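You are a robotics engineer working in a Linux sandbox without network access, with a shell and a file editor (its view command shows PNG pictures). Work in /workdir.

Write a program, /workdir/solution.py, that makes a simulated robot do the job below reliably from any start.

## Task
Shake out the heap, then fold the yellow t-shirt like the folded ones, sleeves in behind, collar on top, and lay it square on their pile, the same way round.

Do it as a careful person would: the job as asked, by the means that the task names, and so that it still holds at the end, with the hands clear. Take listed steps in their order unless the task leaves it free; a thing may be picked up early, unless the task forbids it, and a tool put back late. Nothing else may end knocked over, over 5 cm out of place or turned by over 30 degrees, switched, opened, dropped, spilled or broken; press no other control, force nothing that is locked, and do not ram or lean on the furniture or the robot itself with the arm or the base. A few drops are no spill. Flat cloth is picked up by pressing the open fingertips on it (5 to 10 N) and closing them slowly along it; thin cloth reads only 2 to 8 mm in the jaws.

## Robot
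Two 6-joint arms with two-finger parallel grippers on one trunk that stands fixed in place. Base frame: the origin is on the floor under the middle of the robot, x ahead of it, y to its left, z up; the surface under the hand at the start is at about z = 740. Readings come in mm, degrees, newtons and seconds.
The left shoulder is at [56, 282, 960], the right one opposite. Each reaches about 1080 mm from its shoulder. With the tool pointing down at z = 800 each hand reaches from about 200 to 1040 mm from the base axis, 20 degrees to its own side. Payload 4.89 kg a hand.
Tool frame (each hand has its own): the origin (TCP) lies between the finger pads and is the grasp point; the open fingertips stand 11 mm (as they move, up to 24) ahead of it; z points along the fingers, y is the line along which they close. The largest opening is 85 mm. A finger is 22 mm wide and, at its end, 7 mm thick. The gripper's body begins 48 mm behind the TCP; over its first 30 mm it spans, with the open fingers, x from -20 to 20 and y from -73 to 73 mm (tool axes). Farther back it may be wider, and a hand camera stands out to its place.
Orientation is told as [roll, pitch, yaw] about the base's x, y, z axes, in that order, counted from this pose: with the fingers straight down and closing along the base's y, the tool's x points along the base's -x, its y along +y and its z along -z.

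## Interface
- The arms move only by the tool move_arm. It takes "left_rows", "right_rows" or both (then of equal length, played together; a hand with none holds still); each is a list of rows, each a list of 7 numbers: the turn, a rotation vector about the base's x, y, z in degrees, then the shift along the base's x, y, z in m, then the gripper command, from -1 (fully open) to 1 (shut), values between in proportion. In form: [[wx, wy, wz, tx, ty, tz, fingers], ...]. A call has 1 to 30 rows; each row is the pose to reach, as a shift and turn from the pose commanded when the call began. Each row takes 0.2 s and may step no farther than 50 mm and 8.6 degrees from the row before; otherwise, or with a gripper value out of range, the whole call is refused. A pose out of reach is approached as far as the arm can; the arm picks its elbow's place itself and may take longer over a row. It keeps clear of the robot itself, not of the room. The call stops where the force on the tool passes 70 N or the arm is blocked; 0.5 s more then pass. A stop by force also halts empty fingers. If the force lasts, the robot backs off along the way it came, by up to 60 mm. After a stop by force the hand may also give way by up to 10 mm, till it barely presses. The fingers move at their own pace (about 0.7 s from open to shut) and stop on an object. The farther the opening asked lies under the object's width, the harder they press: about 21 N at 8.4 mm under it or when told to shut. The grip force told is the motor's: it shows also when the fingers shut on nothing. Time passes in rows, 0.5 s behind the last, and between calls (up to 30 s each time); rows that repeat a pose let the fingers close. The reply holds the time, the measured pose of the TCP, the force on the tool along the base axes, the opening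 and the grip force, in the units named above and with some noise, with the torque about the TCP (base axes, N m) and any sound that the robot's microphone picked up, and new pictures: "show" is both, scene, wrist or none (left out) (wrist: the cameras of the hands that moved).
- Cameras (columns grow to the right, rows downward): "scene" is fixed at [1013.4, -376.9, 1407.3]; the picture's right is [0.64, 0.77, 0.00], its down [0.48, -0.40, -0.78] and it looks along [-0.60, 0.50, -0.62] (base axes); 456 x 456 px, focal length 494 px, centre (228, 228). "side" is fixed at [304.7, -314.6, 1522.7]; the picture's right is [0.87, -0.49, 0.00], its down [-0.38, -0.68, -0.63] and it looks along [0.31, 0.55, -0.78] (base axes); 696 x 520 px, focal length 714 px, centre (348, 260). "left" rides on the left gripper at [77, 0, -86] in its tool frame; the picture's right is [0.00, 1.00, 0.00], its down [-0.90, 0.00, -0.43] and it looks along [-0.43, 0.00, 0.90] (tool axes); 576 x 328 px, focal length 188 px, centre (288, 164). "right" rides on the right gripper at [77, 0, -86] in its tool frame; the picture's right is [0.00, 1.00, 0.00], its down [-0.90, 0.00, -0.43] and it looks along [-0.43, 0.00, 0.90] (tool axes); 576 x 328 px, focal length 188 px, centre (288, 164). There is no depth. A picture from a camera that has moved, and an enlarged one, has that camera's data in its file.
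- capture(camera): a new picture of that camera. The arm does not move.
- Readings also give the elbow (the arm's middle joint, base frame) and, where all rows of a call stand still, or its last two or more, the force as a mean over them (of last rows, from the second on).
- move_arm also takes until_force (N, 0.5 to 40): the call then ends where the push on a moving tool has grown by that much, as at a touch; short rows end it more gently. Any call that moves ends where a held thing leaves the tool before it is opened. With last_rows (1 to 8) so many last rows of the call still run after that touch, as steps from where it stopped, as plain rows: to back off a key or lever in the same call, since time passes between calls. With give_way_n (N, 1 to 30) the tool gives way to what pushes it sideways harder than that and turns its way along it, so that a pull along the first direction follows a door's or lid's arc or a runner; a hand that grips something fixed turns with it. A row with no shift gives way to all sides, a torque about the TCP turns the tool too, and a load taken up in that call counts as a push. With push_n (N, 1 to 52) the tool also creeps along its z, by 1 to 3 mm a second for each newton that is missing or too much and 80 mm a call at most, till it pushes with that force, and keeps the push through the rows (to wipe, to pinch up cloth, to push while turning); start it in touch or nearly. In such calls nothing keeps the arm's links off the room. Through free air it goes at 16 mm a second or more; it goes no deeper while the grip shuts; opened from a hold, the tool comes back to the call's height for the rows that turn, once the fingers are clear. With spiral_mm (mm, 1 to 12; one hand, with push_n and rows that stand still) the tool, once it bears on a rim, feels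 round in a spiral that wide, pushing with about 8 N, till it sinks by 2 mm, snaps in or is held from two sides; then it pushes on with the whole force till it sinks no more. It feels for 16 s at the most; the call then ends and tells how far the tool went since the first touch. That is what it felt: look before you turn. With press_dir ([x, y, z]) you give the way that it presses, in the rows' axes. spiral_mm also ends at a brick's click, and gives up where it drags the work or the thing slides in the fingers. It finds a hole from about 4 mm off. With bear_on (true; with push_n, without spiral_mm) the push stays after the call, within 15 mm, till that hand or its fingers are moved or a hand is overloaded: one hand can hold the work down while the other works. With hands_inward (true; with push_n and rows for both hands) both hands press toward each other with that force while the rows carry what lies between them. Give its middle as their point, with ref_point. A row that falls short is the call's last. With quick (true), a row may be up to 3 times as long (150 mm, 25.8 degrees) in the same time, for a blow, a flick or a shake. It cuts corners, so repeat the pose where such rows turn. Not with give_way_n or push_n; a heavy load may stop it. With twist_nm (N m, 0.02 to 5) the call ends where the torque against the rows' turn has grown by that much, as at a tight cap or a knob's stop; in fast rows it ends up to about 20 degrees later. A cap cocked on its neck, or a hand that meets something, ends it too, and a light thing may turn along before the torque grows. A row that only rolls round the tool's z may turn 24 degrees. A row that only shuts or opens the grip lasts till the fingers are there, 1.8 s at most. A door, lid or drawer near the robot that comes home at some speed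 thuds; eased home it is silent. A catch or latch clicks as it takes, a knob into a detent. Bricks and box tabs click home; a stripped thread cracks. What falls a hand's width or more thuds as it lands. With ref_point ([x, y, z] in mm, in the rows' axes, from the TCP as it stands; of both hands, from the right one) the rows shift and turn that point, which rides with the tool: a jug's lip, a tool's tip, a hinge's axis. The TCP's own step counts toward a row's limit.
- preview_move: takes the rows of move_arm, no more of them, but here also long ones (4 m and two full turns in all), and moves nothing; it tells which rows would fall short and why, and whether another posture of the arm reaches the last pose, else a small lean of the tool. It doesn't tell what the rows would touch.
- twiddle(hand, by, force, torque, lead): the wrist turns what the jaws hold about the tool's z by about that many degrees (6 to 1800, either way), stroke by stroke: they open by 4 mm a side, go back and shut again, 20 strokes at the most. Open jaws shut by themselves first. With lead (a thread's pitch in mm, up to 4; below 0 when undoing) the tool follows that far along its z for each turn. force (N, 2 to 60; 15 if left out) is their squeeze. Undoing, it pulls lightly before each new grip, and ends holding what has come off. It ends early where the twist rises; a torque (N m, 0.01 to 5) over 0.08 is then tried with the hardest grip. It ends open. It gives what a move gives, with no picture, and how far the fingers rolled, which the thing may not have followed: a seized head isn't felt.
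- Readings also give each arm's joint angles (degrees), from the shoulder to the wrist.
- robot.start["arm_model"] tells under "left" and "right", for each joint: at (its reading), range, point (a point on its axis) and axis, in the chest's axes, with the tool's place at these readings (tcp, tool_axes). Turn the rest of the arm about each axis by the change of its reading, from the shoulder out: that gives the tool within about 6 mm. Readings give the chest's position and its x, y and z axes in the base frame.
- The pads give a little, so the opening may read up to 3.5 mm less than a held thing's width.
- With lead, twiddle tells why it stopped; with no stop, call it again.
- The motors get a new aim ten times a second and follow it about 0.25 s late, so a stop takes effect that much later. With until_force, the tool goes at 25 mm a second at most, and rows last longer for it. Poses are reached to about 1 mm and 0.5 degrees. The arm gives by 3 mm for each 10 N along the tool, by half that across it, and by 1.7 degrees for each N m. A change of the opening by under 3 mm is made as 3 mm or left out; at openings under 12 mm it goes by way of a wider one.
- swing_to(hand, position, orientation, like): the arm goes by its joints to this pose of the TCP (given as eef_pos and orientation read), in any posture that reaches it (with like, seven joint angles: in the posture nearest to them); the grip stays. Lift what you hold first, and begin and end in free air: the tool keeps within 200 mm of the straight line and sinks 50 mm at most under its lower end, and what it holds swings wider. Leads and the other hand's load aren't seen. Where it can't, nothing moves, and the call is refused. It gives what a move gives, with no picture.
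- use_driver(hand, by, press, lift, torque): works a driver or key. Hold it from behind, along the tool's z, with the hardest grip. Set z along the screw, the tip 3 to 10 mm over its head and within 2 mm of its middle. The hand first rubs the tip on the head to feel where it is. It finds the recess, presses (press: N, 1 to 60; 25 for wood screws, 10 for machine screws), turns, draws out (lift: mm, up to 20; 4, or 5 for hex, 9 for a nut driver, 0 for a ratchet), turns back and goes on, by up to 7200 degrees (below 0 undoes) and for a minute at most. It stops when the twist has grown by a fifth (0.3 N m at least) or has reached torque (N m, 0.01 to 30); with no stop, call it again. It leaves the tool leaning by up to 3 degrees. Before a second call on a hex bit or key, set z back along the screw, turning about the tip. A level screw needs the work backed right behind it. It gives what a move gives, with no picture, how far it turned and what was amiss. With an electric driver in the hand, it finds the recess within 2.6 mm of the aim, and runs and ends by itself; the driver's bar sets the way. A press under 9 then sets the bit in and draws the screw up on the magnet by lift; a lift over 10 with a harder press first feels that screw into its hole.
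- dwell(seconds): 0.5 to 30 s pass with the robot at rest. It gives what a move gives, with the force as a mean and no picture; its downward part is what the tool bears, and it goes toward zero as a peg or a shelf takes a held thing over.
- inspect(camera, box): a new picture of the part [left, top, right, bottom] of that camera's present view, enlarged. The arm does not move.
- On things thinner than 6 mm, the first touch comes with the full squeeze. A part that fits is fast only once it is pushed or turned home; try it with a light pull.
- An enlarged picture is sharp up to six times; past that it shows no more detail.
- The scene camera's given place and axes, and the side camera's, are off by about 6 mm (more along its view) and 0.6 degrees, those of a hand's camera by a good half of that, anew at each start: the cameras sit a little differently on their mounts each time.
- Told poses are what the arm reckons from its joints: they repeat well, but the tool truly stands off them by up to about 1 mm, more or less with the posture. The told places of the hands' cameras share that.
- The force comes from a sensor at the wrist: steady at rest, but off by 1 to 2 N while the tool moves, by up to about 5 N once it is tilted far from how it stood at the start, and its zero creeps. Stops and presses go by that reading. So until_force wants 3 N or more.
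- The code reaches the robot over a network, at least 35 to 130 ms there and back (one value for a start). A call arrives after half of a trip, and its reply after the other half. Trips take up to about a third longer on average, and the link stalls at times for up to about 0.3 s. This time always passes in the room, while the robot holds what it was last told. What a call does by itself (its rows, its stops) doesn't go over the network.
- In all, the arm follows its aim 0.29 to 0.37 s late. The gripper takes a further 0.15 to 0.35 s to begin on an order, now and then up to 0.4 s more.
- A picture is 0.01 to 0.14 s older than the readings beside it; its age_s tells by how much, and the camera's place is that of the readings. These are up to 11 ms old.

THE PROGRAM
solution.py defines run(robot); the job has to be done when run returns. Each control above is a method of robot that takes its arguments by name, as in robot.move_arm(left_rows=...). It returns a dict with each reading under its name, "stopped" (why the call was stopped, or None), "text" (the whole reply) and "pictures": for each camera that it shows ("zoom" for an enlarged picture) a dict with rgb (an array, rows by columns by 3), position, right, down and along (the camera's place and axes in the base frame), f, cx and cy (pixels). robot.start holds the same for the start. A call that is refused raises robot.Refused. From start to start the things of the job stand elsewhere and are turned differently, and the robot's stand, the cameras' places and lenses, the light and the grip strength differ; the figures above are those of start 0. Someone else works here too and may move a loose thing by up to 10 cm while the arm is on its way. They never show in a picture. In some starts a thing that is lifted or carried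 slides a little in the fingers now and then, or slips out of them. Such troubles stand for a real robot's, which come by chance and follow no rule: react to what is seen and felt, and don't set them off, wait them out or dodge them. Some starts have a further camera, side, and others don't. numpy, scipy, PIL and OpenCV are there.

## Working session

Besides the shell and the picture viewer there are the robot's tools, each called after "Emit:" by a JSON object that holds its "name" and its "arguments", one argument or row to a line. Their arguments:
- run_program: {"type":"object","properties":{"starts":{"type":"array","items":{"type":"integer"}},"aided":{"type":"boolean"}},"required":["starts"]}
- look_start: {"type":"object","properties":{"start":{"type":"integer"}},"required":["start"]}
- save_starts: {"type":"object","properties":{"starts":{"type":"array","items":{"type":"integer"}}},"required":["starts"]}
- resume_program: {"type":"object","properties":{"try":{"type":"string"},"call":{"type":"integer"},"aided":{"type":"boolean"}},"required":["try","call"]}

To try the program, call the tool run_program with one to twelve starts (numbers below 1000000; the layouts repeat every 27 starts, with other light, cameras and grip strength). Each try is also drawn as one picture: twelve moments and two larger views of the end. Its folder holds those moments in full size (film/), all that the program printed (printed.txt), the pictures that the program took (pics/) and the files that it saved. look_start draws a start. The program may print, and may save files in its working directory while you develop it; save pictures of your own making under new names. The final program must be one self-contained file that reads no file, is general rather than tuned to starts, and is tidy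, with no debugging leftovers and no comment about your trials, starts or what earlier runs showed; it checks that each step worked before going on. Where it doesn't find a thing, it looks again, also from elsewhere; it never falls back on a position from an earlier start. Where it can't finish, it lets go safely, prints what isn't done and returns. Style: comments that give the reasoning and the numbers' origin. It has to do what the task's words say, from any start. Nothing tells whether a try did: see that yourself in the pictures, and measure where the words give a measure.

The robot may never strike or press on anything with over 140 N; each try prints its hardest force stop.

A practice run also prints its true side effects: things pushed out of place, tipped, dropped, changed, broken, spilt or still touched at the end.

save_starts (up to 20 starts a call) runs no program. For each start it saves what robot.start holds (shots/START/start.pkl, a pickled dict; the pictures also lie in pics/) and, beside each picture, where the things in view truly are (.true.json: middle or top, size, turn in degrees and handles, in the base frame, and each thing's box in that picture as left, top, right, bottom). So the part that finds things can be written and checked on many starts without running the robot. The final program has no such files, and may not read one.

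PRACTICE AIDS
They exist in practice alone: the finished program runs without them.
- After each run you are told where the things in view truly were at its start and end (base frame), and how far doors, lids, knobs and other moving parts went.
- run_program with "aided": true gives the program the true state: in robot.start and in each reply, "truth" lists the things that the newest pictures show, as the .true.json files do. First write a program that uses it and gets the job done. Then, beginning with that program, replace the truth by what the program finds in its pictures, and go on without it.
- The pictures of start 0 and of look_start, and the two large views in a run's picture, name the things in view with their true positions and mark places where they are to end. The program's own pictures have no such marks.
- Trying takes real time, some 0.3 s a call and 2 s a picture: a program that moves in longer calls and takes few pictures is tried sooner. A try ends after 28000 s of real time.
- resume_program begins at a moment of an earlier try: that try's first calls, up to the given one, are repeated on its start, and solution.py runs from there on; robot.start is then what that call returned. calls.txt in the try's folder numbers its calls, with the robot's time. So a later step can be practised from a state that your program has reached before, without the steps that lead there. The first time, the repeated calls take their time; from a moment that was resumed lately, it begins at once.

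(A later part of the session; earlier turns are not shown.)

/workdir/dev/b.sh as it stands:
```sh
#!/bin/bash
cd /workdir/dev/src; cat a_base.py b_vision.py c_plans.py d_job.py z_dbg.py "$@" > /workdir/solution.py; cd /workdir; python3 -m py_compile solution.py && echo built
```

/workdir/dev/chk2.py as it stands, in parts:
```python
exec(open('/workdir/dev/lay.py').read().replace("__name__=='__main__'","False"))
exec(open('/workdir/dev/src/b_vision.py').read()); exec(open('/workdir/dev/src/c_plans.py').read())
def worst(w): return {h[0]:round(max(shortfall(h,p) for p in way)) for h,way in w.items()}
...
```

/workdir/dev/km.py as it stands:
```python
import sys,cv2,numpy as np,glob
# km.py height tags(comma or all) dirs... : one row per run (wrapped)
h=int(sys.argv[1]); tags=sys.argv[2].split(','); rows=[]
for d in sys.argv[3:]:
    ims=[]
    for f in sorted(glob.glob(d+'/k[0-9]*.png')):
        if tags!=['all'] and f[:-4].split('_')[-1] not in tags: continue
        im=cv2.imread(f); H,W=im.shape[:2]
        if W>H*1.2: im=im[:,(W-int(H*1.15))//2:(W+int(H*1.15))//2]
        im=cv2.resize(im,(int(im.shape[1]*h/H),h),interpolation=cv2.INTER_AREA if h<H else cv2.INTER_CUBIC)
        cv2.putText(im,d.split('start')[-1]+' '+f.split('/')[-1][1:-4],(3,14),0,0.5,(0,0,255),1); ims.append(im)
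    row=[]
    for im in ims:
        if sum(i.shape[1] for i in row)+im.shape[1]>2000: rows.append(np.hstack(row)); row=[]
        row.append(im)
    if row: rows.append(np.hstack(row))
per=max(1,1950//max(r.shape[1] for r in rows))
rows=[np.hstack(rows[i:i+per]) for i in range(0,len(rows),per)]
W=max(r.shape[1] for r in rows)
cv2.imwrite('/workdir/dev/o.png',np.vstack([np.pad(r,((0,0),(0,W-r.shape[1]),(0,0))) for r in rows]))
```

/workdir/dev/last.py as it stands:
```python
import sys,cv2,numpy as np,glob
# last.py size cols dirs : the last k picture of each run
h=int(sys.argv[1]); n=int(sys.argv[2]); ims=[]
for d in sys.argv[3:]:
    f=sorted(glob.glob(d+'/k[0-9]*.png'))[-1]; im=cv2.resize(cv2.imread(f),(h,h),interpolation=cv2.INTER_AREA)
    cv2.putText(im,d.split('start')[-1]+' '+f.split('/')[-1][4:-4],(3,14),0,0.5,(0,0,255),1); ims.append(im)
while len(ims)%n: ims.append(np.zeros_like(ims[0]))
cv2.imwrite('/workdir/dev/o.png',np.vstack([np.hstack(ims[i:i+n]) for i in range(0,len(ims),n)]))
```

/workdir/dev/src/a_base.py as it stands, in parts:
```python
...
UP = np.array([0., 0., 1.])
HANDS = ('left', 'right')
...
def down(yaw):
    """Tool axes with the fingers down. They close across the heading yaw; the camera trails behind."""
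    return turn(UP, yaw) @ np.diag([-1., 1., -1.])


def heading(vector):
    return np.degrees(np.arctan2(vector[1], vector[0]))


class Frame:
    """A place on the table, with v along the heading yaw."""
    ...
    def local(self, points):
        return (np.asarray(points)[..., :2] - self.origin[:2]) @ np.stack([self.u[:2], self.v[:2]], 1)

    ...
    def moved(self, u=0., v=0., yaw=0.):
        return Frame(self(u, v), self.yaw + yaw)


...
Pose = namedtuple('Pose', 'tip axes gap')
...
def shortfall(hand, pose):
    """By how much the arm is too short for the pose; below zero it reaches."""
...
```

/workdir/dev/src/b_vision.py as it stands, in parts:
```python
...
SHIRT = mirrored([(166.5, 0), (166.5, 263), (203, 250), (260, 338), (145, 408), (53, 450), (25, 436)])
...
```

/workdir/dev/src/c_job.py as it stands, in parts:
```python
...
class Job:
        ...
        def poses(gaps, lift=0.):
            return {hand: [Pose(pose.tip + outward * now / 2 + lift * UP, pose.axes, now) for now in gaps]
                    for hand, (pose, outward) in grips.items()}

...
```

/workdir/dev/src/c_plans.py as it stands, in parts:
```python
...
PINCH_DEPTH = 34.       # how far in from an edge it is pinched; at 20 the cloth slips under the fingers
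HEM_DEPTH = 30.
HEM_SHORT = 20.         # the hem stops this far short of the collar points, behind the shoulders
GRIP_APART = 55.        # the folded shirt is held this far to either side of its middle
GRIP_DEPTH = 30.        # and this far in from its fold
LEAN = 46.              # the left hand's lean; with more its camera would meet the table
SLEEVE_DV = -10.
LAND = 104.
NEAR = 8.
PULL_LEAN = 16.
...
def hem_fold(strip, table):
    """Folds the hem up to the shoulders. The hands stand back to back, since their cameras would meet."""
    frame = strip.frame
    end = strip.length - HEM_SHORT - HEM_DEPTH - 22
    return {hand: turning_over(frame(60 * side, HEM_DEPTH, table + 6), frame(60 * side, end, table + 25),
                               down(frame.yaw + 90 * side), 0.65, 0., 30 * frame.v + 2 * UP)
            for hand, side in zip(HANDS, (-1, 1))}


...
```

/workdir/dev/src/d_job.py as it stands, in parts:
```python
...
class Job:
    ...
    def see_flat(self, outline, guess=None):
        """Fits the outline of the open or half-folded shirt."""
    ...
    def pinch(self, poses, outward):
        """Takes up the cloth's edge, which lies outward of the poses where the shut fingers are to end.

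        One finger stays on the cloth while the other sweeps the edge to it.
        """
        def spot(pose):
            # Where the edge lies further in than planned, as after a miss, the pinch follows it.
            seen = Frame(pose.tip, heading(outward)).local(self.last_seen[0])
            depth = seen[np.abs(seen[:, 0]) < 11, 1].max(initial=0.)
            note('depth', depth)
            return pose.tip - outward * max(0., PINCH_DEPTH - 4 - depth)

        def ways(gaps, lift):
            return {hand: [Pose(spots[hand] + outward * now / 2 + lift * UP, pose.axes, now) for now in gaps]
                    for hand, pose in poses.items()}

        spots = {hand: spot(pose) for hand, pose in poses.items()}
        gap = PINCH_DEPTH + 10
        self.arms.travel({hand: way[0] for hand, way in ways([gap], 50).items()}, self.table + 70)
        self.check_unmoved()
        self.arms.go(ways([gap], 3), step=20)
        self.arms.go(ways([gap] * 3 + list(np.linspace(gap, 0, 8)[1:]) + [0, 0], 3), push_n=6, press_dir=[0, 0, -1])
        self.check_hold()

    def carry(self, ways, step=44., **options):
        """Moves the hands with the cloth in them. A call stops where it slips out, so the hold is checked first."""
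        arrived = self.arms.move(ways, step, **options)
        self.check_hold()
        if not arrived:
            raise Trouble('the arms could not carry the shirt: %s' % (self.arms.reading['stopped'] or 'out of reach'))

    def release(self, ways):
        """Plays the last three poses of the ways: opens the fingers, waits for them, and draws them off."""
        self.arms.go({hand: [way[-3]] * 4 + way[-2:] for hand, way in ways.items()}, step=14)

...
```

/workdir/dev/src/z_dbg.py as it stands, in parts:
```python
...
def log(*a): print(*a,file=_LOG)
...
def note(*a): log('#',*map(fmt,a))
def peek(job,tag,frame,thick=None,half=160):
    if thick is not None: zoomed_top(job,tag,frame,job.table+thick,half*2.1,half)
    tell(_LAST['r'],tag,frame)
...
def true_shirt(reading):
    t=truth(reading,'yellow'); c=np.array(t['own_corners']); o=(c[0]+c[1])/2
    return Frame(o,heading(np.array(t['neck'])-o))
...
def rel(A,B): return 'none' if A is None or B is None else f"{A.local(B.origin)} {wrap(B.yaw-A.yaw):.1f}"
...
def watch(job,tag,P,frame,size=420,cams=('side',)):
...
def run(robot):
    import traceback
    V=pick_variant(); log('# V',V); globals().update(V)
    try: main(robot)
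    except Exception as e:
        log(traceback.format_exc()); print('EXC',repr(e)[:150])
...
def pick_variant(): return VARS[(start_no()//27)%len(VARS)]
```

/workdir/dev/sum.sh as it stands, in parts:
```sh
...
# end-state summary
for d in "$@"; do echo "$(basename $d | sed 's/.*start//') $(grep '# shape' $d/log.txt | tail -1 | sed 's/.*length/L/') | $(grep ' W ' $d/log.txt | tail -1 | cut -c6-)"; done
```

```bash
cd /workdir; grep -h "^sf\|^moved\|# shirt\|W flat" runs/030_start{26,53,80,107,134,161}/log.txt | cut -c1-150; python3 dev/km.py 330 all runs/030_start{26,53,80,107,134,161}
```

```text
# shirt (frame=F(422.2,-155.5,46.6) share=1.00 cover=1.00 error=2.00) True
sf [np.float64(-143.6455454421755), np.float64(-69.46254596910171)]
# shirt (frame=F(434.5,-166.1,48.8) share=0.65 cover=0.59 error=6.18) True
moved [16.2  0.7] 2.2
   W flat hem [172, -201, 742] [-142, -225, 742] slv [-241, 117, 742] [202, 108, 743] neck [8, 197, 742] top 765.0 box [-241, 117] [-142, -225] [166, 
# shirt (frame=F(432.6,-157.6,46.2) share=1.00 cover=1.00 error=1.74) True
sf [np.float64(-182.62081450295307), np.float64(-72.84649150586472)]
# shirt (frame=F(433.2,-158.3,46.2) share=0.80 cover=0.75 error=4.27) True
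moved [ 0.9 -0.1] -0.0
   W flat hem [160, -223, 742] [-165, -223, 742] slv [-252, 115, 747] [243, 119, 746] neck [-12, 129, 742] top 772.0 box [-252, 115] [-165, -223] [160
# shirt (frame=F(428.4,-155.0,46.5) share=0.99 cover=0.99 error=2.51) True
sf [np.float64(-106.37874275289653), np.float64(-56.60959550387861)]
# shirt (frame=F(425.7,-151.6,45.7) share=0.50 cover=0.39 error=8.76) True
moved [-4.3  0.7] -0.8
   W flat hem [159, -230, 749] [-141, -229, 742] slv [-230, 84, 741] [190, 111, 741] neck [3, 194, 742] top 769.0 box [-230, 84] [-141, -229] [168, -2
# shirt (frame=F(425.9,-157.1,46.5) share=1.00 cover=1.00 error=1.41) True
sf [np.float64(-163.43414472463587), np.float64(-73.07028768628084)]
# shirt (frame=F(425.0,-159.6,46.6) share=0.83 cover=0.79 error=3.43) True
moved [ 1.1 -2.4] 0.1
   W flat hem [164, -226, 742] [-153, -224, 742] slv [-245, 117, 747] [249, 117, 750] neck [2, 195, 742] top 758.0 box [-245, 117] [-153, -224] [164, 
# shirt (frame=F(427.4,-157.6,46.0) share=1.00 cover=1.00 error=1.62) True
sf [np.float64(-285.57819493411375), np.float64(-155.4273450686943)]
# shirt (frame=F(407.1,-177.9,46.0) share=0.76 cover=0.78 error=5.22) True
moved [ -0.5 -28.6] -0.1
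   W flat hem [157, -228, 748] [-151, -227, 744] slv [-252, 91, 742] [248, 96, 741] neck [-3, 180, 742] top 764.0 box [-252, 91] [-159, -226] [157, -2
# shirt (frame=F(426.8,-156.2,46.5) share=1.00 cover=1.00 error=1.53) True
sf [np.float64(-215.47186239825612), np.float64(-45.51840754440968)]
# shirt (frame=F(356.8,-225.0,43.8) share=0.76 cover=0.48 error=5.17) False
# shirt (frame=F(350.5,-219.1,41.5) share=0.56 cover=0.50 error=8.18) True
moved [-12.  -98.2] -4.9
   W flat hem [149, -273, 752] [-146, -249, 744] slv [-185, 15, 741] [189, 12, 741] neck [20, 113, 742] top 779.0 box [-190, 57] [-139, -259] [149, -2
```

View /workdir/dev/o.png

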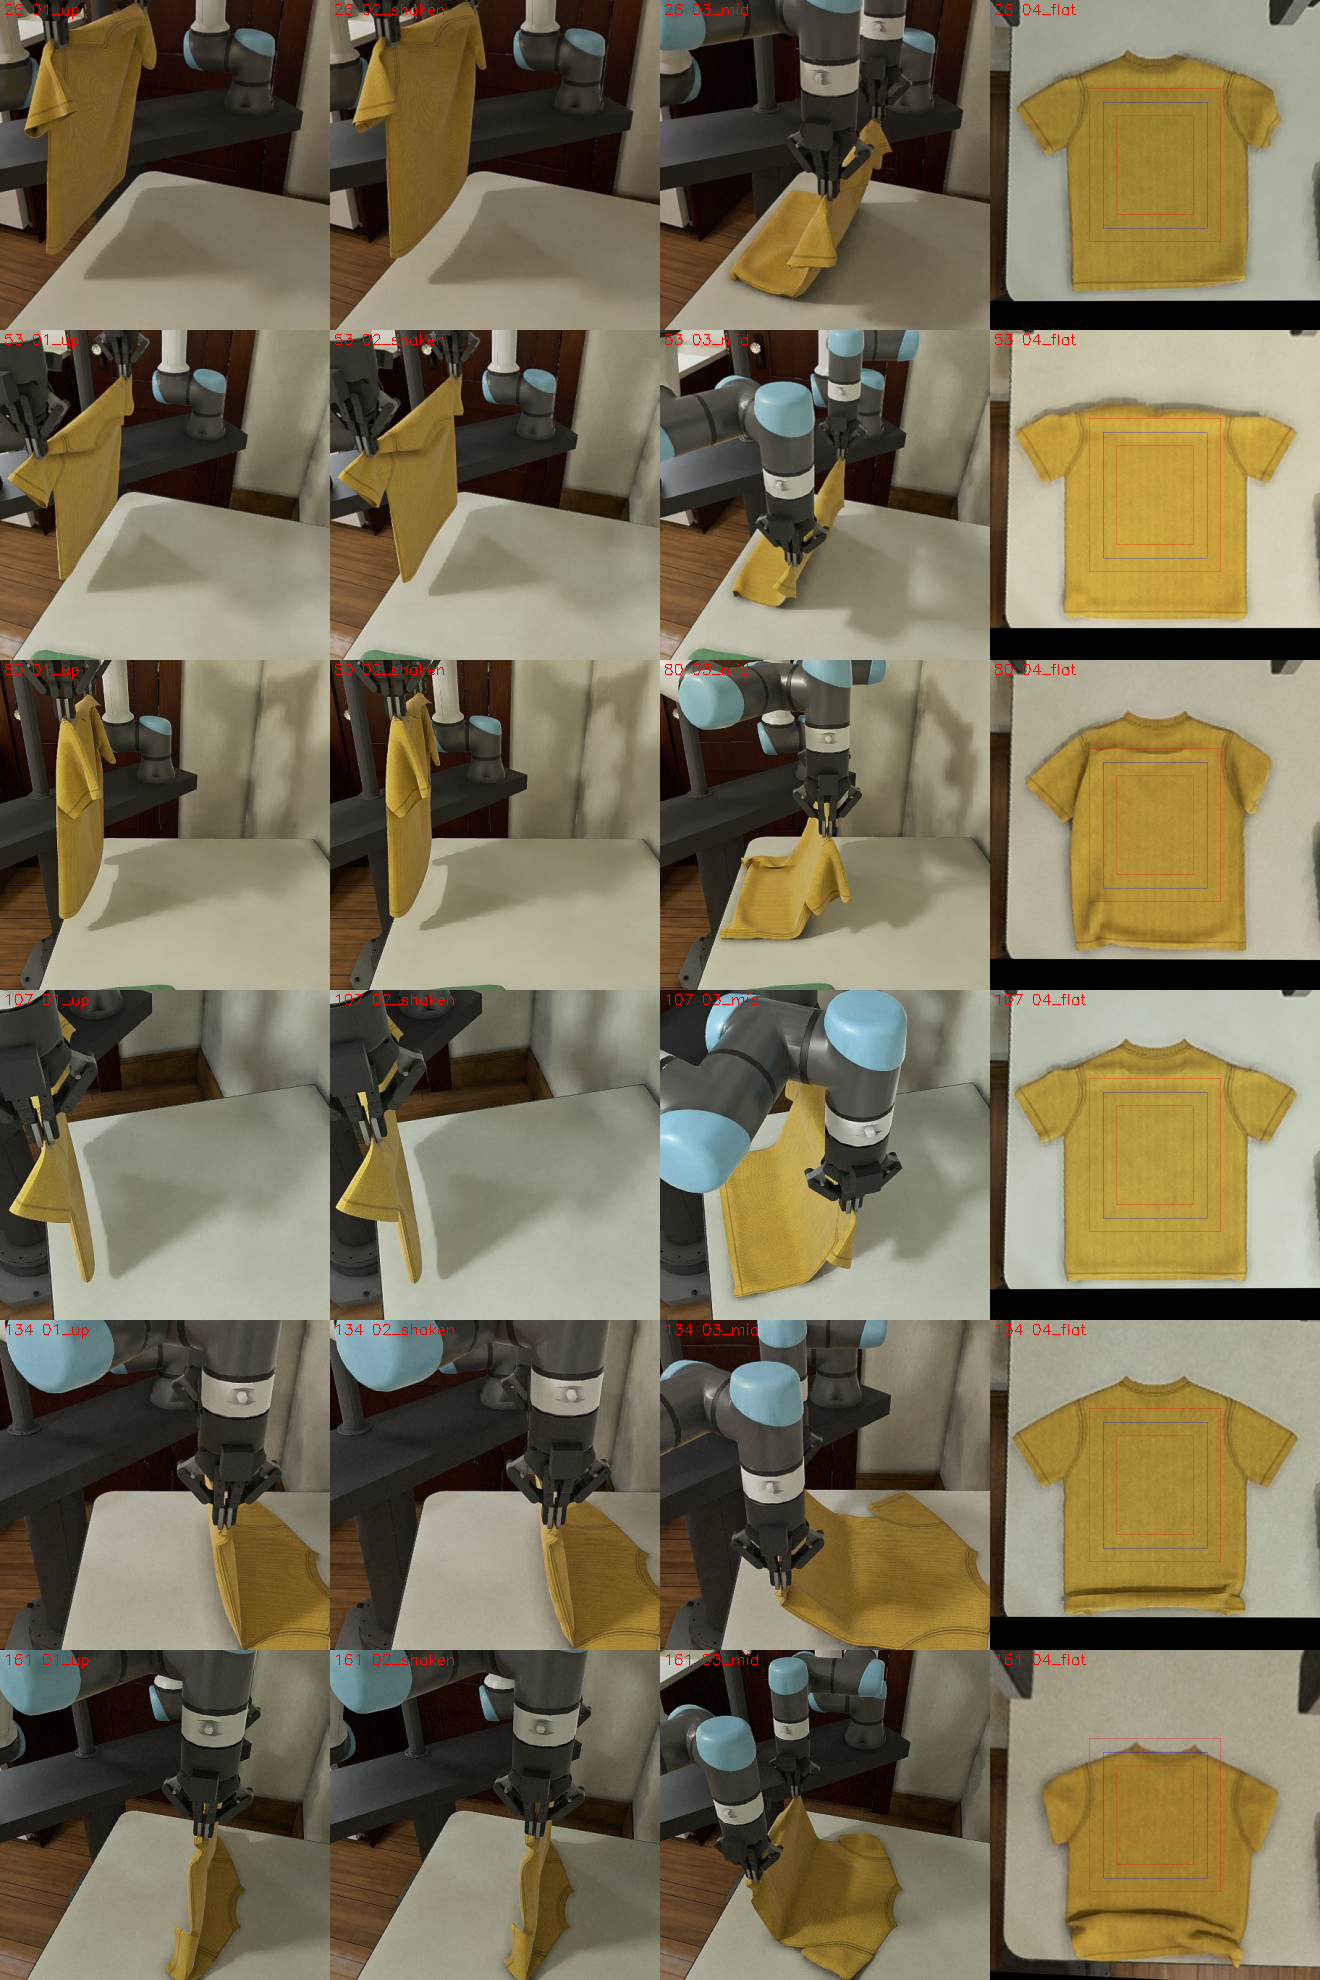

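```bash
cd /workdir; python3 - <<'E'
p='dev/src/d_job.py'; s=open(p).read()
a=s.index("        def spot(pose):"); b=s.index("        gap = PINCH_DEPTH + 10")
s=s[:a]+'''        def spot(pose):
            # The fingers close along the tool's y. Where the edge lies further in than planned, as after
            # a miss, the pinch follows it.
            frame = Frame(pose.tip, heading(pose.axes[:, 1] * (pose.axes[:, 1] @ outward)))
            seen = frame.local(self.last_seen[0])
            depth = seen[np.abs(seen[:, 0]) < 11, 1].max(initial=0.)
            note('depth', depth)
            return frame.moved(v=min(0., depth - MIN_DEPTH))

        def ways(gaps, lift):
            return {hand: [Pose(spots[hand](0, now / 2, pose.tip[2] + lift), pose.axes, now) for now in gaps]
                    for hand, pose in poses.items()}

        spots = {hand: spot(pose) for hand, pose in poses.items()}
'''+s[b:]
open(p,'w').write(s)
p='dev/src/c_plans.py'; s=open(p).read()
s=s.replace("HEM_DEPTH = 30.\n","HEM_DEPTH = 30.\nMIN_DEPTH = 28.\nHEM_SHIFT = -7.\n")
s=s.replace("frame(60 * side, end, table + 25)","frame(60 * side + HEM_SHIFT, end, table + 25)")
s=s.replace("LAND = 104.\nNEAR = 8.","LAND = 102.\nNEAR = 11.")
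open(p,'w').write(s)
E
cat > dev/src/t10.py <<'E'
B=dict(su=170,d=28,rel=22,st=0,bow=25,yaw=0)
VARS=[dict(B,**v) for v in [dict(d=36,rel=6),dict(rel=6),{},dict(st=5),dict(st=-6),dict(su=160),dict(su=180),dict(bow=40),dict(rel=40),dict(yaw=25,d=32,rel=12),dict(yaw=25,d=32,su=160,rel=12),dict(yaw=25,d=32,su=180,rel=12)]]
def main(robot):
    self=Job(robot); V=pick_variant(); arms=self.arms
    S=self.see_flat(SHIRT,true_shirt(robot.start)).frame; T=740.
    side={'left':-1,'right':1}
    su=V['su']; v0=np.interp(su,[53,145,260],[450,408,338])-V['d']
    P=lambda v,z,du=V['st']:{h:Pose(S(side[h]*(su+du),v,T+z),down(S.yaw-90-side[h]*V['yaw']),0.) for h in HANDS}
    out=S.v; hang=v0+10
    up=[P(v0-(v0-20)*(1-np.cos(a)),3+(hang+50)*np.sin(a)**1.3,V['st']*min(1,3*a)) for a in np.linspace(0,np.pi/2,14)]
    fl=[P(20+dv,hang+53+dz) for dv,dz in [(45,45),(45,45),(-15,-15),(-15,-15)]*2+[(0,0)]*6]
    bow=V['bow']
    dn=[P(0,hang+15)]+[P(5+(v0-5)*t+bow*np.sin(np.pi*t),(hang-8)*(1-t)+V['rel']*t+bow*np.sin(np.pi*t)) for t in np.linspace(0,1,12)]
    W=lambda L:{h:[p[h] for p in L] for h in HANDS}
    log('sf',[max(shortfall(h,p[h]) for p in up+fl+dn) for h in HANDS])
    self.pinch(up[0],out)
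    self.carry(W(up[1:]))
    self.carry(W(fl),step=140,quick=True); watch(self,'shaken',S(0,20,T+330),S,600,('scene',))
    self.carry(W(dn),step=35)
    self.release({h:[dn[-1][h]._replace(gap=26.,tip=dn[-1][h].tip+by) for by in (0.,30*out+10*UP,40*out+60*UP)] for h in HANDS})
    fit=self.see_flat(SHIRT,S); log('moved',rel(S,fit.frame)); peek(self,'flat',S.moved(v=225),2,300)
E
dev/b.sh t10.py
```

```text
built
```

Emit:
{"name": "run_program", "arguments": {
  "starts": [26,53,80,107,134,161,188,215,242,269,296,323],
  "aided": true
}}

```text
start 26: the program ran to its end; ended at 22 s after 10 calls; force stops 0; side effects: kid tee is still touched; picture: runs/031_start26/film.png
truly, at the start (base frame, mm): yellow t-shirt middle [588.0, 11.0, 742.0], its own corners (two of the hem, then the upper outer ends) [[549.0, -272.0, 742.0], [307.0, -43.0, 742.0], [484.0, 268.0, 743.0], [850.0, -80.0, 743.0]], the middle of its top edge [727.0, 158.0, 742.0], 100% lying open; folded green t-shirt middle [786.0, -349.0, 771.0], turned -42.0 degrees; folded blue t-shirt middle [799.0, -344.0, 750.0], turned -44.0 degrees
truly, at the end (base frame, mm): yellow t-shirt middle [439.0, -145.0, 1023.0], its own corners (two of the hem, then the upper outer ends) [[551.0, -263.0, 800.0], [318.0, -40.0, 799.0], [249.0, 0.0, 1136.0], [561.0, -324.0, 1124.0]], the middle of its top edge [465.0, -119.0, 1127.0], 16% lying open
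EXC TypeError("'int' object is not callable")

start 53: the program ran to its end; ended at 22 s after 10 calls; force stops 0; side effects: kid tee is still touched; picture: runs/031_start53/film.png
truly, at the start (base frame, mm): yellow t-shirt middle [588.0, 11.0, 742.0], its own corners (two of the hem, then the upper outer ends) [[549.0, -272.0, 742.0], [307.0, -43.0, 742.0], [484.0, 268.0, 743.0], [850.0, -80.0, 743.0]], the middle of its top edge [727.0, 158.0, 742.0], 100% lying open; folded green t-shirt middle [786.0, -349.0, 771.0], turned -42.0 degrees; folded blue t-shirt middle [799.0, -344.0, 750.0], turned -44.0 degrees
truly, at the end (base frame, mm): yellow t-shirt middle [444.0, -141.0, 1022.0], its own corners (two of the hem, then the upper outer ends) [[556.0, -260.0, 797.0], [327.0, -30.0, 795.0], [259.0, -24.0, 1126.0], [617.0, -312.0, 1133.0]], the middle of its top edge [469.0, -110.0, 1141.0], 17% lying open
EXC TypeError("'int' object is not callable")

start 80: the program ran to its end; ended at 23 s after 10 calls; force stops 0; side effects: kid tee is still touched; picture: runs/031_start80/film.png
truly, at the start (base frame, mm): yellow t-shirt middle [588.0, 11.0, 742.0], its own corners (two of the hem, then the upper outer ends) [[549.0, -272.0, 742.0], [307.0, -43.0, 742.0], [484.0, 268.0, 743.0], [850.0, -80.0, 743.0]], the middle of its top edge [727.0, 158.0, 742.0], 100% lying open; folded green t-shirt middle [786.0, -349.0, 771.0], turned -42.0 degrees; folded blue t-shirt middle [799.0, -344.0, 750.0], turned -44.0 degrees
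truly, at the end (base frame, mm): yellow t-shirt middle [443.0, -141.0, 1022.0], its own corners (two of the hem, then the upper outer ends) [[550.0, -261.0, 796.0], [319.0, -36.0, 797.0], [255.0, 13.0, 1138.0], [617.0, -311.0, 1123.0]], the middle of its top edge [469.0, -115.0, 1144.0], 16% lying open
EXC TypeError("'int' object is not callable")

start 107: the program ran to its end; ended at 22 s after 10 calls; force stops 0; side effects: kid tee is still touched; picture: runs/031_start107/film.png
truly, at the start (base frame, mm): yellow t-shirt middle [588.0, 11.0, 742.0], its own corners (two of the hem, then the upper outer ends) [[549.0, -272.0, 742.0], [307.0, -43.0, 742.0], [484.0, 268.0, 743.0], [850.0, -80.0, 743.0]], the middle of its top edge [727.0, 158.0, 742.0], 100% lying open; folded green t-shirt middle [786.0, -349.0, 771.0], turned -42.0 degrees; folded blue t-shirt middle [799.0, -344.0, 750.0], turned -44.0 degrees
truly, at the end (base frame, mm): yellow t-shirt middle [440.0, -144.0, 1026.0], its own corners (two of the hem, then the upper outer ends) [[550.0, -262.0, 800.0], [318.0, -41.0, 801.0], [256.0, 16.0, 1134.0], [578.0, -325.0, 1122.0]], the middle of its top edge [466.0, -117.0, 1155.0], 16% lying open
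EXC TypeError("'int' object is not callable")

start 134: the program ran to its end; ended at 20 s after 10 calls; force stops 0; side effects: kid tee is still touched; picture: runs/031_start134/film.png
truly, at the start (base frame, mm): yellow t-shirt middle [588.0, 11.0, 742.0], its own corners (two of the hem, then the upper outer ends) [[549.0, -272.0, 742.0], [307.0, -43.0, 742.0], [484.0, 268.0, 743.0], [850.0, -80.0, 743.0]], the middle of its top edge [727.0, 158.0, 742.0], 100% lying open; folded green t-shirt middle [786.0, -349.0, 771.0], turned -42.0 degrees; folded blue t-shirt middle [799.0, -344.0, 750.0], turned -44.0 degrees
truly, at the end (base frame, mm): yellow t-shirt middle [440.0, -145.0, 1022.0], its own corners (two of the hem, then the upper outer ends) [[551.0, -267.0, 800.0], [323.0, -37.0, 798.0], [262.0, -27.0, 1123.0], [577.0, -320.0, 1142.0]], the middle of its top edge [467.0, -113.0, 1130.0], 17% lying open
EXC TypeError("'int' object is not callable")

start 161: the program ran to its end; ended at 20 s after 10 calls; force stops 0; side effects: kid tee is still touched; picture: runs/031_start161/film.png
truly, at the start (base frame, mm): yellow t-shirt middle [588.0, 11.0, 742.0], its own corners (two of the hem, then the upper outer ends) [[549.0, -272.0, 742.0], [307.0, -43.0, 742.0], [484.0, 268.0, 743.0], [850.0, -80.0, 743.0]], the middle of its top edge [727.0, 158.0, 742.0], 100% lying open; folded green t-shirt middle [786.0, -349.0, 771.0], turned -42.0 degrees; folded blue t-shirt middle [799.0, -344.0, 750.0], turned -44.0 degrees
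truly, at the end (base frame, mm): yellow t-shirt middle [440.0, -145.0, 1027.0], its own corners (two of the hem, then the upper outer ends) [[548.0, -267.0, 801.0], [318.0, -42.0, 801.0], [256.0, -2.0, 1131.0], [603.0, -314.0, 1129.0]], the middle of its top edge [467.0, -114.0, 1159.0], 17% lying open
EXC TypeError("'int' object is not callable")

start 188: the program ran to its end; ended at 19 s after 10 calls; force stops 0; side effects: kid tee is still touched; picture: runs/031_start188/film.png
truly, at the start (base frame, mm): yellow t-shirt middle [588.0, 11.0, 742.0], its own corners (two of the hem, then the upper outer ends) [[549.0, -272.0, 742.0], [307.0, -43.0, 742.0], [484.0, 268.0, 743.0], [850.0, -80.0, 743.0]], the middle of its top edge [727.0, 158.0, 742.0], 100% lying open; folded green t-shirt middle [786.0, -349.0, 771.0], turned -42.0 degrees; folded blue t-shirt middle [799.0, -344.0, 750.0], turned -44.0 degrees
truly, at the end (base frame, mm): yellow t-shirt middle [443.0, -140.0, 1017.0], its own corners (two of the hem, then the upper outer ends) [[553.0, -262.0, 792.0], [322.0, -34.0, 790.0], [262.0, 27.0, 1130.0], [611.0, -316.0, 1129.0]], the middle of its top edge [471.0, -109.0, 1129.0], 17% lying open
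EXC TypeError("'int' object is not callable")

start 215: the program ran to its end; ended at 20 s after 10 calls; force stops 0; side effects: kid tee is still touched; picture: runs/031_start215/film.png
truly, at the start (base frame, mm): yellow t-shirt middle [588.0, 11.0, 742.0], its own corners (two of the hem, then the upper outer ends) [[549.0, -272.0, 742.0], [307.0, -43.0, 742.0], [484.0, 268.0, 743.0], [850.0, -80.0, 743.0]], the middle of its top edge [727.0, 158.0, 742.0], 100% lying open; folded green t-shirt middle [786.0, -349.0, 771.0], turned -42.0 degrees; folded blue t-shirt middle [799.0, -344.0, 750.0], turned -44.0 degrees
truly, at the end (base frame, mm): yellow t-shirt middle [442.0, -146.0, 1023.0], its own corners (two of the hem, then the upper outer ends) [[545.0, -272.0, 796.0], [315.0, -45.0, 798.0], [259.0, 7.0, 1130.0], [611.0, -322.0, 1140.0]], the middle of its top edge [471.0, -114.0, 1139.0], 18% lying open
EXC TypeError("'int' object is not callable")

start 242: the program ran to its end; ended at 22 s after 10 calls; force stops 0; side effects: kid tee is still touched; picture: runs/031_start242/film.png
truly, at the start (base frame, mm): yellow t-shirt middle [588.0, 11.0, 742.0], its own corners (two of the hem, then the upper outer ends) [[549.0, -272.0, 742.0], [307.0, -43.0, 742.0], [484.0, 268.0, 743.0], [850.0, -80.0, 743.0]], the middle of its top edge [727.0, 158.0, 742.0], 100% lying open; folded green t-shirt middle [786.0, -349.0, 771.0], turned -42.0 degrees; folded blue t-shirt middle [799.0, -344.0, 750.0], turned -44.0 degrees
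truly, at the end (base frame, mm): yellow t-shirt middle [439.0, -146.0, 1028.0], its own corners (two of the hem, then the upper outer ends) [[550.0, -266.0, 803.0], [322.0, -37.0, 802.0], [249.0, -5.0, 1132.0], [606.0, -322.0, 1140.0]], the middle of its top edge [465.0, -116.0, 1144.0], 16% lying open
EXC TypeError("'int' object is not callable")

start 269: the program ran to its end; ended at 23 s after 10 calls; force stops 0; side effects: kid tee is still touched; picture: runs/031_start269/film.png
truly, at the start (base frame, mm): yellow t-shirt middle [588.0, 11.0, 742.0], its own corners (two of the hem, then the upper outer ends) [[549.0, -272.0, 742.0], [307.0, -43.0, 742.0], [484.0, 268.0, 743.0], [850.0, -80.0, 743.0]], the middle of its top edge [727.0, 158.0, 742.0], 100% lying open; folded green t-shirt middle [786.0, -349.0, 771.0], turned -42.0 degrees; folded blue t-shirt middle [799.0, -344.0, 750.0], turned -44.0 degrees
truly, at the end (base frame, mm): yellow t-shirt middle [433.0, -152.0, 1032.0], its own corners (two of the hem, then the upper outer ends) [[547.0, -271.0, 809.0], [316.0, -43.0, 806.0], [277.0, 20.0, 1142.0], [609.0, -306.0, 1151.0]], the middle of its top edge [475.0, -107.0, 1124.0], 20% lying open
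EXC TypeError("'int' object is not callable")

start 296: the program ran to its end; ended at 21 s after 10 calls; force stops 0; side effects: kid tee is still touched; picture: runs/031_start296/film.png
truly, at the start (base frame, mm): yellow t-shirt middle [588.0, 11.0, 742.0], its own corners (two of the hem, then the upper outer ends) [[549.0, -272.0, 742.0], [307.0, -43.0, 742.0], [484.0, 268.0, 743.0], [850.0, -80.0, 743.0]], the middle of its top edge [727.0, 158.0, 742.0], 100% lying open; folded green t-shirt middle [786.0, -349.0, 771.0], turned -42.0 degrees; folded blue t-shirt middle [799.0, -344.0, 750.0], turned -44.0 degrees
truly, at the end (base frame, mm): yellow t-shirt middle [440.0, -148.0, 1024.0], its own corners (two of the hem, then the upper outer ends) [[548.0, -271.0, 798.0], [317.0, -43.0, 798.0], [263.0, 9.0, 1141.0], [629.0, -288.0, 1145.0]], the middle of its top edge [481.0, -103.0, 1143.0], 20% lying open
EXC TypeError("'int' object is not callable")

start 323: the program ran to its end; ended at 23 s after 10 calls; force stops 0; side effects: kid tee is still touched; picture: runs/031_start323/film.png
truly, at the start (base frame, mm): yellow t-shirt middle [588.0, 11.0, 742.0], its own corners (two of the hem, then the upper outer ends) [[549.0, -272.0, 742.0], [307.0, -43.0, 742.0], [484.0, 268.0, 743.0], [850.0, -80.0, 743.0]], the middle of its top edge [727.0, 158.0, 742.0], 100% lying open; folded green t-shirt middle [786.0, -349.0, 771.0], turned -42.0 degrees; folded blue t-shirt middle [799.0, -344.0, 750.0], turned -44.0 degrees
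truly, at the end (base frame, mm): yellow t-shirt middle [443.0, -144.0, 1018.0], its own corners (two of the hem, then the upper outer ends) [[560.0, -262.0, 796.0], [328.0, -35.0, 791.0], [255.0, 2.0, 1134.0], [574.0, -324.0, 1150.0]], the middle of its top edge [479.0, -102.0, 1115.0], 20% lying open
EXC TypeError("'int' object is not callable")
```

```bash
cd /workdir; sed -i "s/log('# V',V); globals().update(V)/log('# V',V); globals().update({k:v for k,v in V.items() if k.isupper()})/" dev/src/z_dbg.py; dev/b.sh t10.py
```

```text
built
```

Emit:
{"name": "run_program", "arguments": {
  "starts": [26,53,80,107,134,161,188,215,242,269,296],
  "aided": true
}}

```text
start 26: the program ran to its end; ended at 35 s after 15 calls; force stops 0; side effects: none; picture: runs/032_start26/film.png
truly, at the start (base frame, mm): yellow t-shirt middle [588.0, 11.0, 742.0], its own corners (two of the hem, then the upper outer ends) [[549.0, -272.0, 742.0], [307.0, -43.0, 742.0], [484.0, 268.0, 743.0], [850.0, -80.0, 743.0]], the middle of its top edge [727.0, 158.0, 742.0], 100% lying open; folded green t-shirt middle [786.0, -349.0, 771.0], turned -42.0 degrees; folded blue t-shirt middle [799.0, -344.0, 750.0], turned -44.0 degrees
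truly, at the end (base frame, mm): yellow t-shirt middle [582.0, 6.0, 743.0], its own corners (two of the hem, then the upper outer ends) [[556.0, -261.0, 742.0], [310.0, -47.0, 744.0], [483.0, 261.0, 746.0], [832.0, -87.0, 754.0]], the middle of its top edge [717.0, 145.0, 742.0], 100% lying open

start 53: the program ran to its end; ended at 33 s after 15 calls; force stops 0; side effects: none; picture: runs/032_start53/film.png
truly, at the start (base frame, mm): yellow t-shirt middle [588.0, 11.0, 742.0], its own corners (two of the hem, then the upper outer ends) [[549.0, -272.0, 742.0], [307.0, -43.0, 742.0], [484.0, 268.0, 743.0], [850.0, -80.0, 743.0]], the middle of its top edge [727.0, 158.0, 742.0], 100% lying open; folded green t-shirt middle [786.0, -349.0, 771.0], turned -42.0 degrees; folded blue t-shirt middle [799.0, -344.0, 750.0], turned -44.0 degrees
truly, at the end (base frame, mm): yellow t-shirt middle [586.0, 7.0, 743.0], its own corners (two of the hem, then the upper outer ends) [[549.0, -269.0, 744.0], [332.0, -45.0, 742.0], [482.0, 257.0, 749.0], [837.0, -68.0, 752.0]], the middle of its top edge [718.0, 149.0, 742.0], 100% lying open

start 80: the program ran to its end; ended at 36 s after 15 calls; force stops 0; side effects: none; picture: runs/032_start80/film.png
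truly, at the start (base frame, mm): yellow t-shirt middle [588.0, 11.0, 742.0], its own corners (two of the hem, then the upper outer ends) [[549.0, -272.0, 742.0], [307.0, -43.0, 742.0], [484.0, 268.0, 743.0], [850.0, -80.0, 743.0]], the middle of its top edge [727.0, 158.0, 742.0], 100% lying open; folded green t-shirt middle [786.0, -349.0, 771.0], turned -42.0 degrees; folded blue t-shirt middle [799.0, -344.0, 750.0], turned -44.0 degrees
truly, at the end (base frame, mm): yellow t-shirt middle [587.0, 11.0, 744.0], its own corners (two of the hem, then the upper outer ends) [[546.0, -271.0, 742.0], [314.0, -45.0, 743.0], [525.0, 256.0, 742.0], [815.0, -80.0, 768.0]], the middle of its top edge [723.0, 154.0, 742.0], 100% lying open

start 107: the program ran to its end; ended at 35 s after 15 calls; force stops 0; side effects: none; picture: runs/032_start107/film.png
truly, at the start (base frame, mm): yellow t-shirt middle [588.0, 11.0, 742.0], its own corners (two of the hem, then the upper outer ends) [[549.0, -272.0, 742.0], [307.0, -43.0, 742.0], [484.0, 268.0, 743.0], [850.0, -80.0, 743.0]], the middle of its top edge [727.0, 158.0, 742.0], 100% lying open; folded green t-shirt middle [786.0, -349.0, 771.0], turned -42.0 degrees; folded blue t-shirt middle [799.0, -344.0, 750.0], turned -44.0 degrees
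truly, at the end (base frame, mm): yellow t-shirt middle [590.0, 8.0, 743.0], its own corners (two of the hem, then the upper outer ends) [[542.0, -266.0, 742.0], [328.0, -55.0, 742.0], [494.0, 264.0, 746.0], [849.0, -81.0, 745.0]], the middle of its top edge [726.0, 148.0, 742.0], 100% lying open

start 134: the program ran to its end; ended at 33 s after 15 calls; force stops 0; side effects: none; picture: runs/032_start134/film.png
truly, at the start (base frame, mm): yellow t-shirt middle [588.0, 11.0, 742.0], its own corners (two of the hem, then the upper outer ends) [[549.0, -272.0, 742.0], [307.0, -43.0, 742.0], [484.0, 268.0, 743.0], [850.0, -80.0, 743.0]], the middle of its top edge [727.0, 158.0, 742.0], 100% lying open; folded green t-shirt middle [786.0, -349.0, 771.0], turned -42.0 degrees; folded blue t-shirt middle [799.0, -344.0, 750.0], turned -44.0 degrees
truly, at the end (base frame, mm): yellow t-shirt middle [586.0, 8.0, 743.0], its own corners (two of the hem, then the upper outer ends) [[552.0, -258.0, 742.0], [337.0, -47.0, 742.0], [486.0, 258.0, 748.0], [845.0, -71.0, 747.0]], the middle of its top edge [719.0, 151.0, 742.0], 100% lying open

start 161: the program ran to its end; ended at 33 s after 15 calls; force stops 0; side effects: none; picture: runs/032_start161/film.png
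truly, at the start (base frame, mm): yellow t-shirt middle [588.0, 11.0, 742.0], its own corners (two of the hem, then the upper outer ends) [[549.0, -272.0, 742.0], [307.0, -43.0, 742.0], [484.0, 268.0, 743.0], [850.0, -80.0, 743.0]], the middle of its top edge [727.0, 158.0, 742.0], 100% lying open; folded green t-shirt middle [786.0, -349.0, 771.0], turned -42.0 degrees; folded blue t-shirt middle [799.0, -344.0, 750.0], turned -44.0 degrees
truly, at the end (base frame, mm): yellow t-shirt middle [587.0, 8.0, 743.0], its own corners (two of the hem, then the upper outer ends) [[549.0, -272.0, 742.0], [330.0, -52.0, 742.0], [485.0, 259.0, 749.0], [832.0, -75.0, 758.0]], the middle of its top edge [722.0, 153.0, 742.0], 100% lying open

start 188: the program ran to its end; ended at 33 s after 15 calls; force stops 0; side effects: none; picture: runs/032_start188/film.png
truly, at the start (base frame, mm): yellow t-shirt middle [588.0, 11.0, 742.0], its own corners (two of the hem, then the upper outer ends) [[549.0, -272.0, 742.0], [307.0, -43.0, 742.0], [484.0, 268.0, 743.0], [850.0, -80.0, 743.0]], the middle of its top edge [727.0, 158.0, 742.0], 100% lying open; folded green t-shirt middle [786.0, -349.0, 771.0], turned -42.0 degrees; folded blue t-shirt middle [799.0, -344.0, 750.0], turned -44.0 degrees
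truly, at the end (base frame, mm): yellow t-shirt middle [587.0, 10.0, 743.0], its own corners (two of the hem, then the upper outer ends) [[560.0, -255.0, 742.0], [321.0, -38.0, 743.0], [507.0, 261.0, 744.0], [842.0, -76.0, 746.0]], the middle of its top edge [723.0, 153.0, 742.0], 100% lying open

start 215: the program ran to its end; ended at 34 s after 15 calls; force stops 0; side effects: none; picture: runs/032_start215/film.png
truly, at the start (base frame, mm): yellow t-shirt middle [588.0, 11.0, 742.0], its own corners (two of the hem, then the upper outer ends) [[549.0, -272.0, 742.0], [307.0, -43.0, 742.0], [484.0, 268.0, 743.0], [850.0, -80.0, 743.0]], the middle of its top edge [727.0, 158.0, 742.0], 100% lying open; folded green t-shirt middle [786.0, -349.0, 771.0], turned -42.0 degrees; folded blue t-shirt middle [799.0, -344.0, 750.0], turned -44.0 degrees
truly, at the end (base frame, mm): yellow t-shirt middle [597.0, 20.0, 743.0], its own corners (two of the hem, then the upper outer ends) [[556.0, -260.0, 742.0], [324.0, -38.0, 742.0], [499.0, 273.0, 748.0], [846.0, -41.0, 756.0]], the middle of its top edge [732.0, 161.0, 742.0], 100% lying open

start 242: the program ran to its end; ended at 33 s after 15 calls; force stops 0; side effects: none; picture: runs/032_start242/film.png
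truly, at the start (base frame, mm): yellow t-shirt middle [588.0, 11.0, 742.0], its own corners (two of the hem, then the upper outer ends) [[549.0, -272.0, 742.0], [307.0, -43.0, 742.0], [484.0, 268.0, 743.0], [850.0, -80.0, 743.0]], the middle of its top edge [727.0, 158.0, 742.0], 100% lying open; folded green t-shirt middle [786.0, -349.0, 771.0], turned -42.0 degrees; folded blue t-shirt middle [799.0, -344.0, 750.0], turned -44.0 degrees
truly, at the end (base frame, mm): yellow t-shirt middle [590.0, 11.0, 743.0], its own corners (two of the hem, then the upper outer ends) [[549.0, -269.0, 742.0], [315.0, -45.0, 742.0], [491.0, 266.0, 745.0], [850.0, -73.0, 745.0]], the middle of its top edge [724.0, 154.0, 742.0], 100% lying open

start 269: the program ran to its end; ended at 35 s after 15 calls; force stops 0; side effects: none; picture: runs/032_start269/film.png
truly, at the start (base frame, mm): yellow t-shirt middle [588.0, 11.0, 742.0], its own corners (two of the hem, then the upper outer ends) [[549.0, -272.0, 742.0], [307.0, -43.0, 742.0], [484.0, 268.0, 743.0], [850.0, -80.0, 743.0]], the middle of its top edge [727.0, 158.0, 742.0], 100% lying open; folded green t-shirt middle [786.0, -349.0, 771.0], turned -42.0 degrees; folded blue t-shirt middle [799.0, -344.0, 750.0], turned -44.0 degrees
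truly, at the end (base frame, mm): yellow t-shirt middle [584.0, 8.0, 744.0], its own corners (two of the hem, then the upper outer ends) [[543.0, -273.0, 742.0], [308.0, -46.0, 743.0], [503.0, 228.0, 741.0], [840.0, -76.0, 744.0]], the middle of its top edge [720.0, 151.0, 742.0], 100% lying open

start 296: the program ran to its end; ended at 35 s after 15 calls; force stops 0; side effects: none; picture: runs/032_start296/film.png
truly, at the start (base frame, mm): yellow t-shirt middle [588.0, 11.0, 742.0], its own corners (two of the hem, then the upper outer ends) [[549.0, -272.0, 742.0], [307.0, -43.0, 742.0], [484.0, 268.0, 743.0], [850.0, -80.0, 743.0]], the middle of its top edge [727.0, 158.0, 742.0], 100% lying open; folded green t-shirt middle [786.0, -349.0, 771.0], turned -42.0 degrees; folded blue t-shirt middle [799.0, -344.0, 750.0], turned -44.0 degrees
truly, at the end (base frame, mm): yellow t-shirt middle [586.0, 5.0, 744.0], its own corners (two of the hem, then the upper outer ends) [[550.0, -272.0, 743.0], [314.0, -50.0, 742.0], [502.0, 230.0, 747.0], [833.0, -67.0, 744.0]], the middle of its top edge [721.0, 151.0, 742.0], 100% lying open
```

```bash
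cd /workdir; for s in 26 53 80 107 134 161 188 215 242 269 296; do echo $s $(grep -h "# shirt" runs/032_start$s/log.txt | tail -1 | sed 's/.*share/share/') $(grep -h "W flat" runs/032_start$s/log.txt | sed 's/box.*//; s/W flat//'); done; python3 dev/last.py 400 4 runs/032_start{26,53,80,107,134,161,188,215,242,269,296}
```

```text
26 share=0.77 cover=0.71 error=5.41) True hem [169, -210, 742] [-156, -224, 744] slv [-242, 119, 746] [250, 106, 754] neck [8, 196, 742] top 764.0
53 share=0.82 cover=0.76 error=4.69) True hem [161, -225, 744] [-151, -213, 742] slv [-251, 108, 749] [230, 119, 752] neck [-6, 194, 742] top 762.0
80 share=0.71 cover=0.61 error=5.95) True hem [165, -228, 742] [-159, -224, 743] slv [-213, 140, 742] [229, 95, 768] neck [1, 202, 742] top 770.0
107 share=0.81 cover=0.77 error=4.14) True hem [159, -224, 742] [-141, -218, 742] slv [-241, 127, 746] [254, 122, 745] neck [7, 203, 742] top 756.0
134 share=0.86 cover=0.81 error=3.02) True hem [160, -211, 742] [-142, -208, 742] slv [-246, 115, 748] [240, 128, 747] neck [-4, 200, 742] top 762.0
161 share=0.80 cover=0.74 error=4.03) True hem [168, -225, 742] [-142, -216, 742] slv [-244, 116, 749] [238, 113, 758] neck [1, 202, 742] top 761.0
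188 share=0.75 cover=0.67 error=5.26) True hem [162, -209, 742] [-161, -218, 743] slv [-234, 126, 744] [241, 115, 746] neck [-3, 198, 742] top 763.0
215 share=0.78 cover=0.71 error=4.00) True hem [159, -213, 742] [-162, -211, 742] slv [-248, 135, 748] [220, 146, 756] neck [-2, 214, 742] top 773.0
242 share=0.84 cover=0.80 error=3.25) True hem [164, -217, 742] [-160, -218, 742] slv [-249, 128, 745] [245, 133, 745] neck [-3, 209, 742] top 754.0
269 share=0.85 cover=0.80 error=2.96) True hem [165, -223, 742] [-162, -221, 743] slv [-210, 112, 741] [244, 125, 744] neck [0, 206, 742] top 760.0
296 share=0.90 cover=0.83 error=3.06) True hem [162, -227, 743] [-162, -227, 742] slv [-217, 105, 747] [227, 117, 744] neck [-4, 198, 742] top 766.0
```

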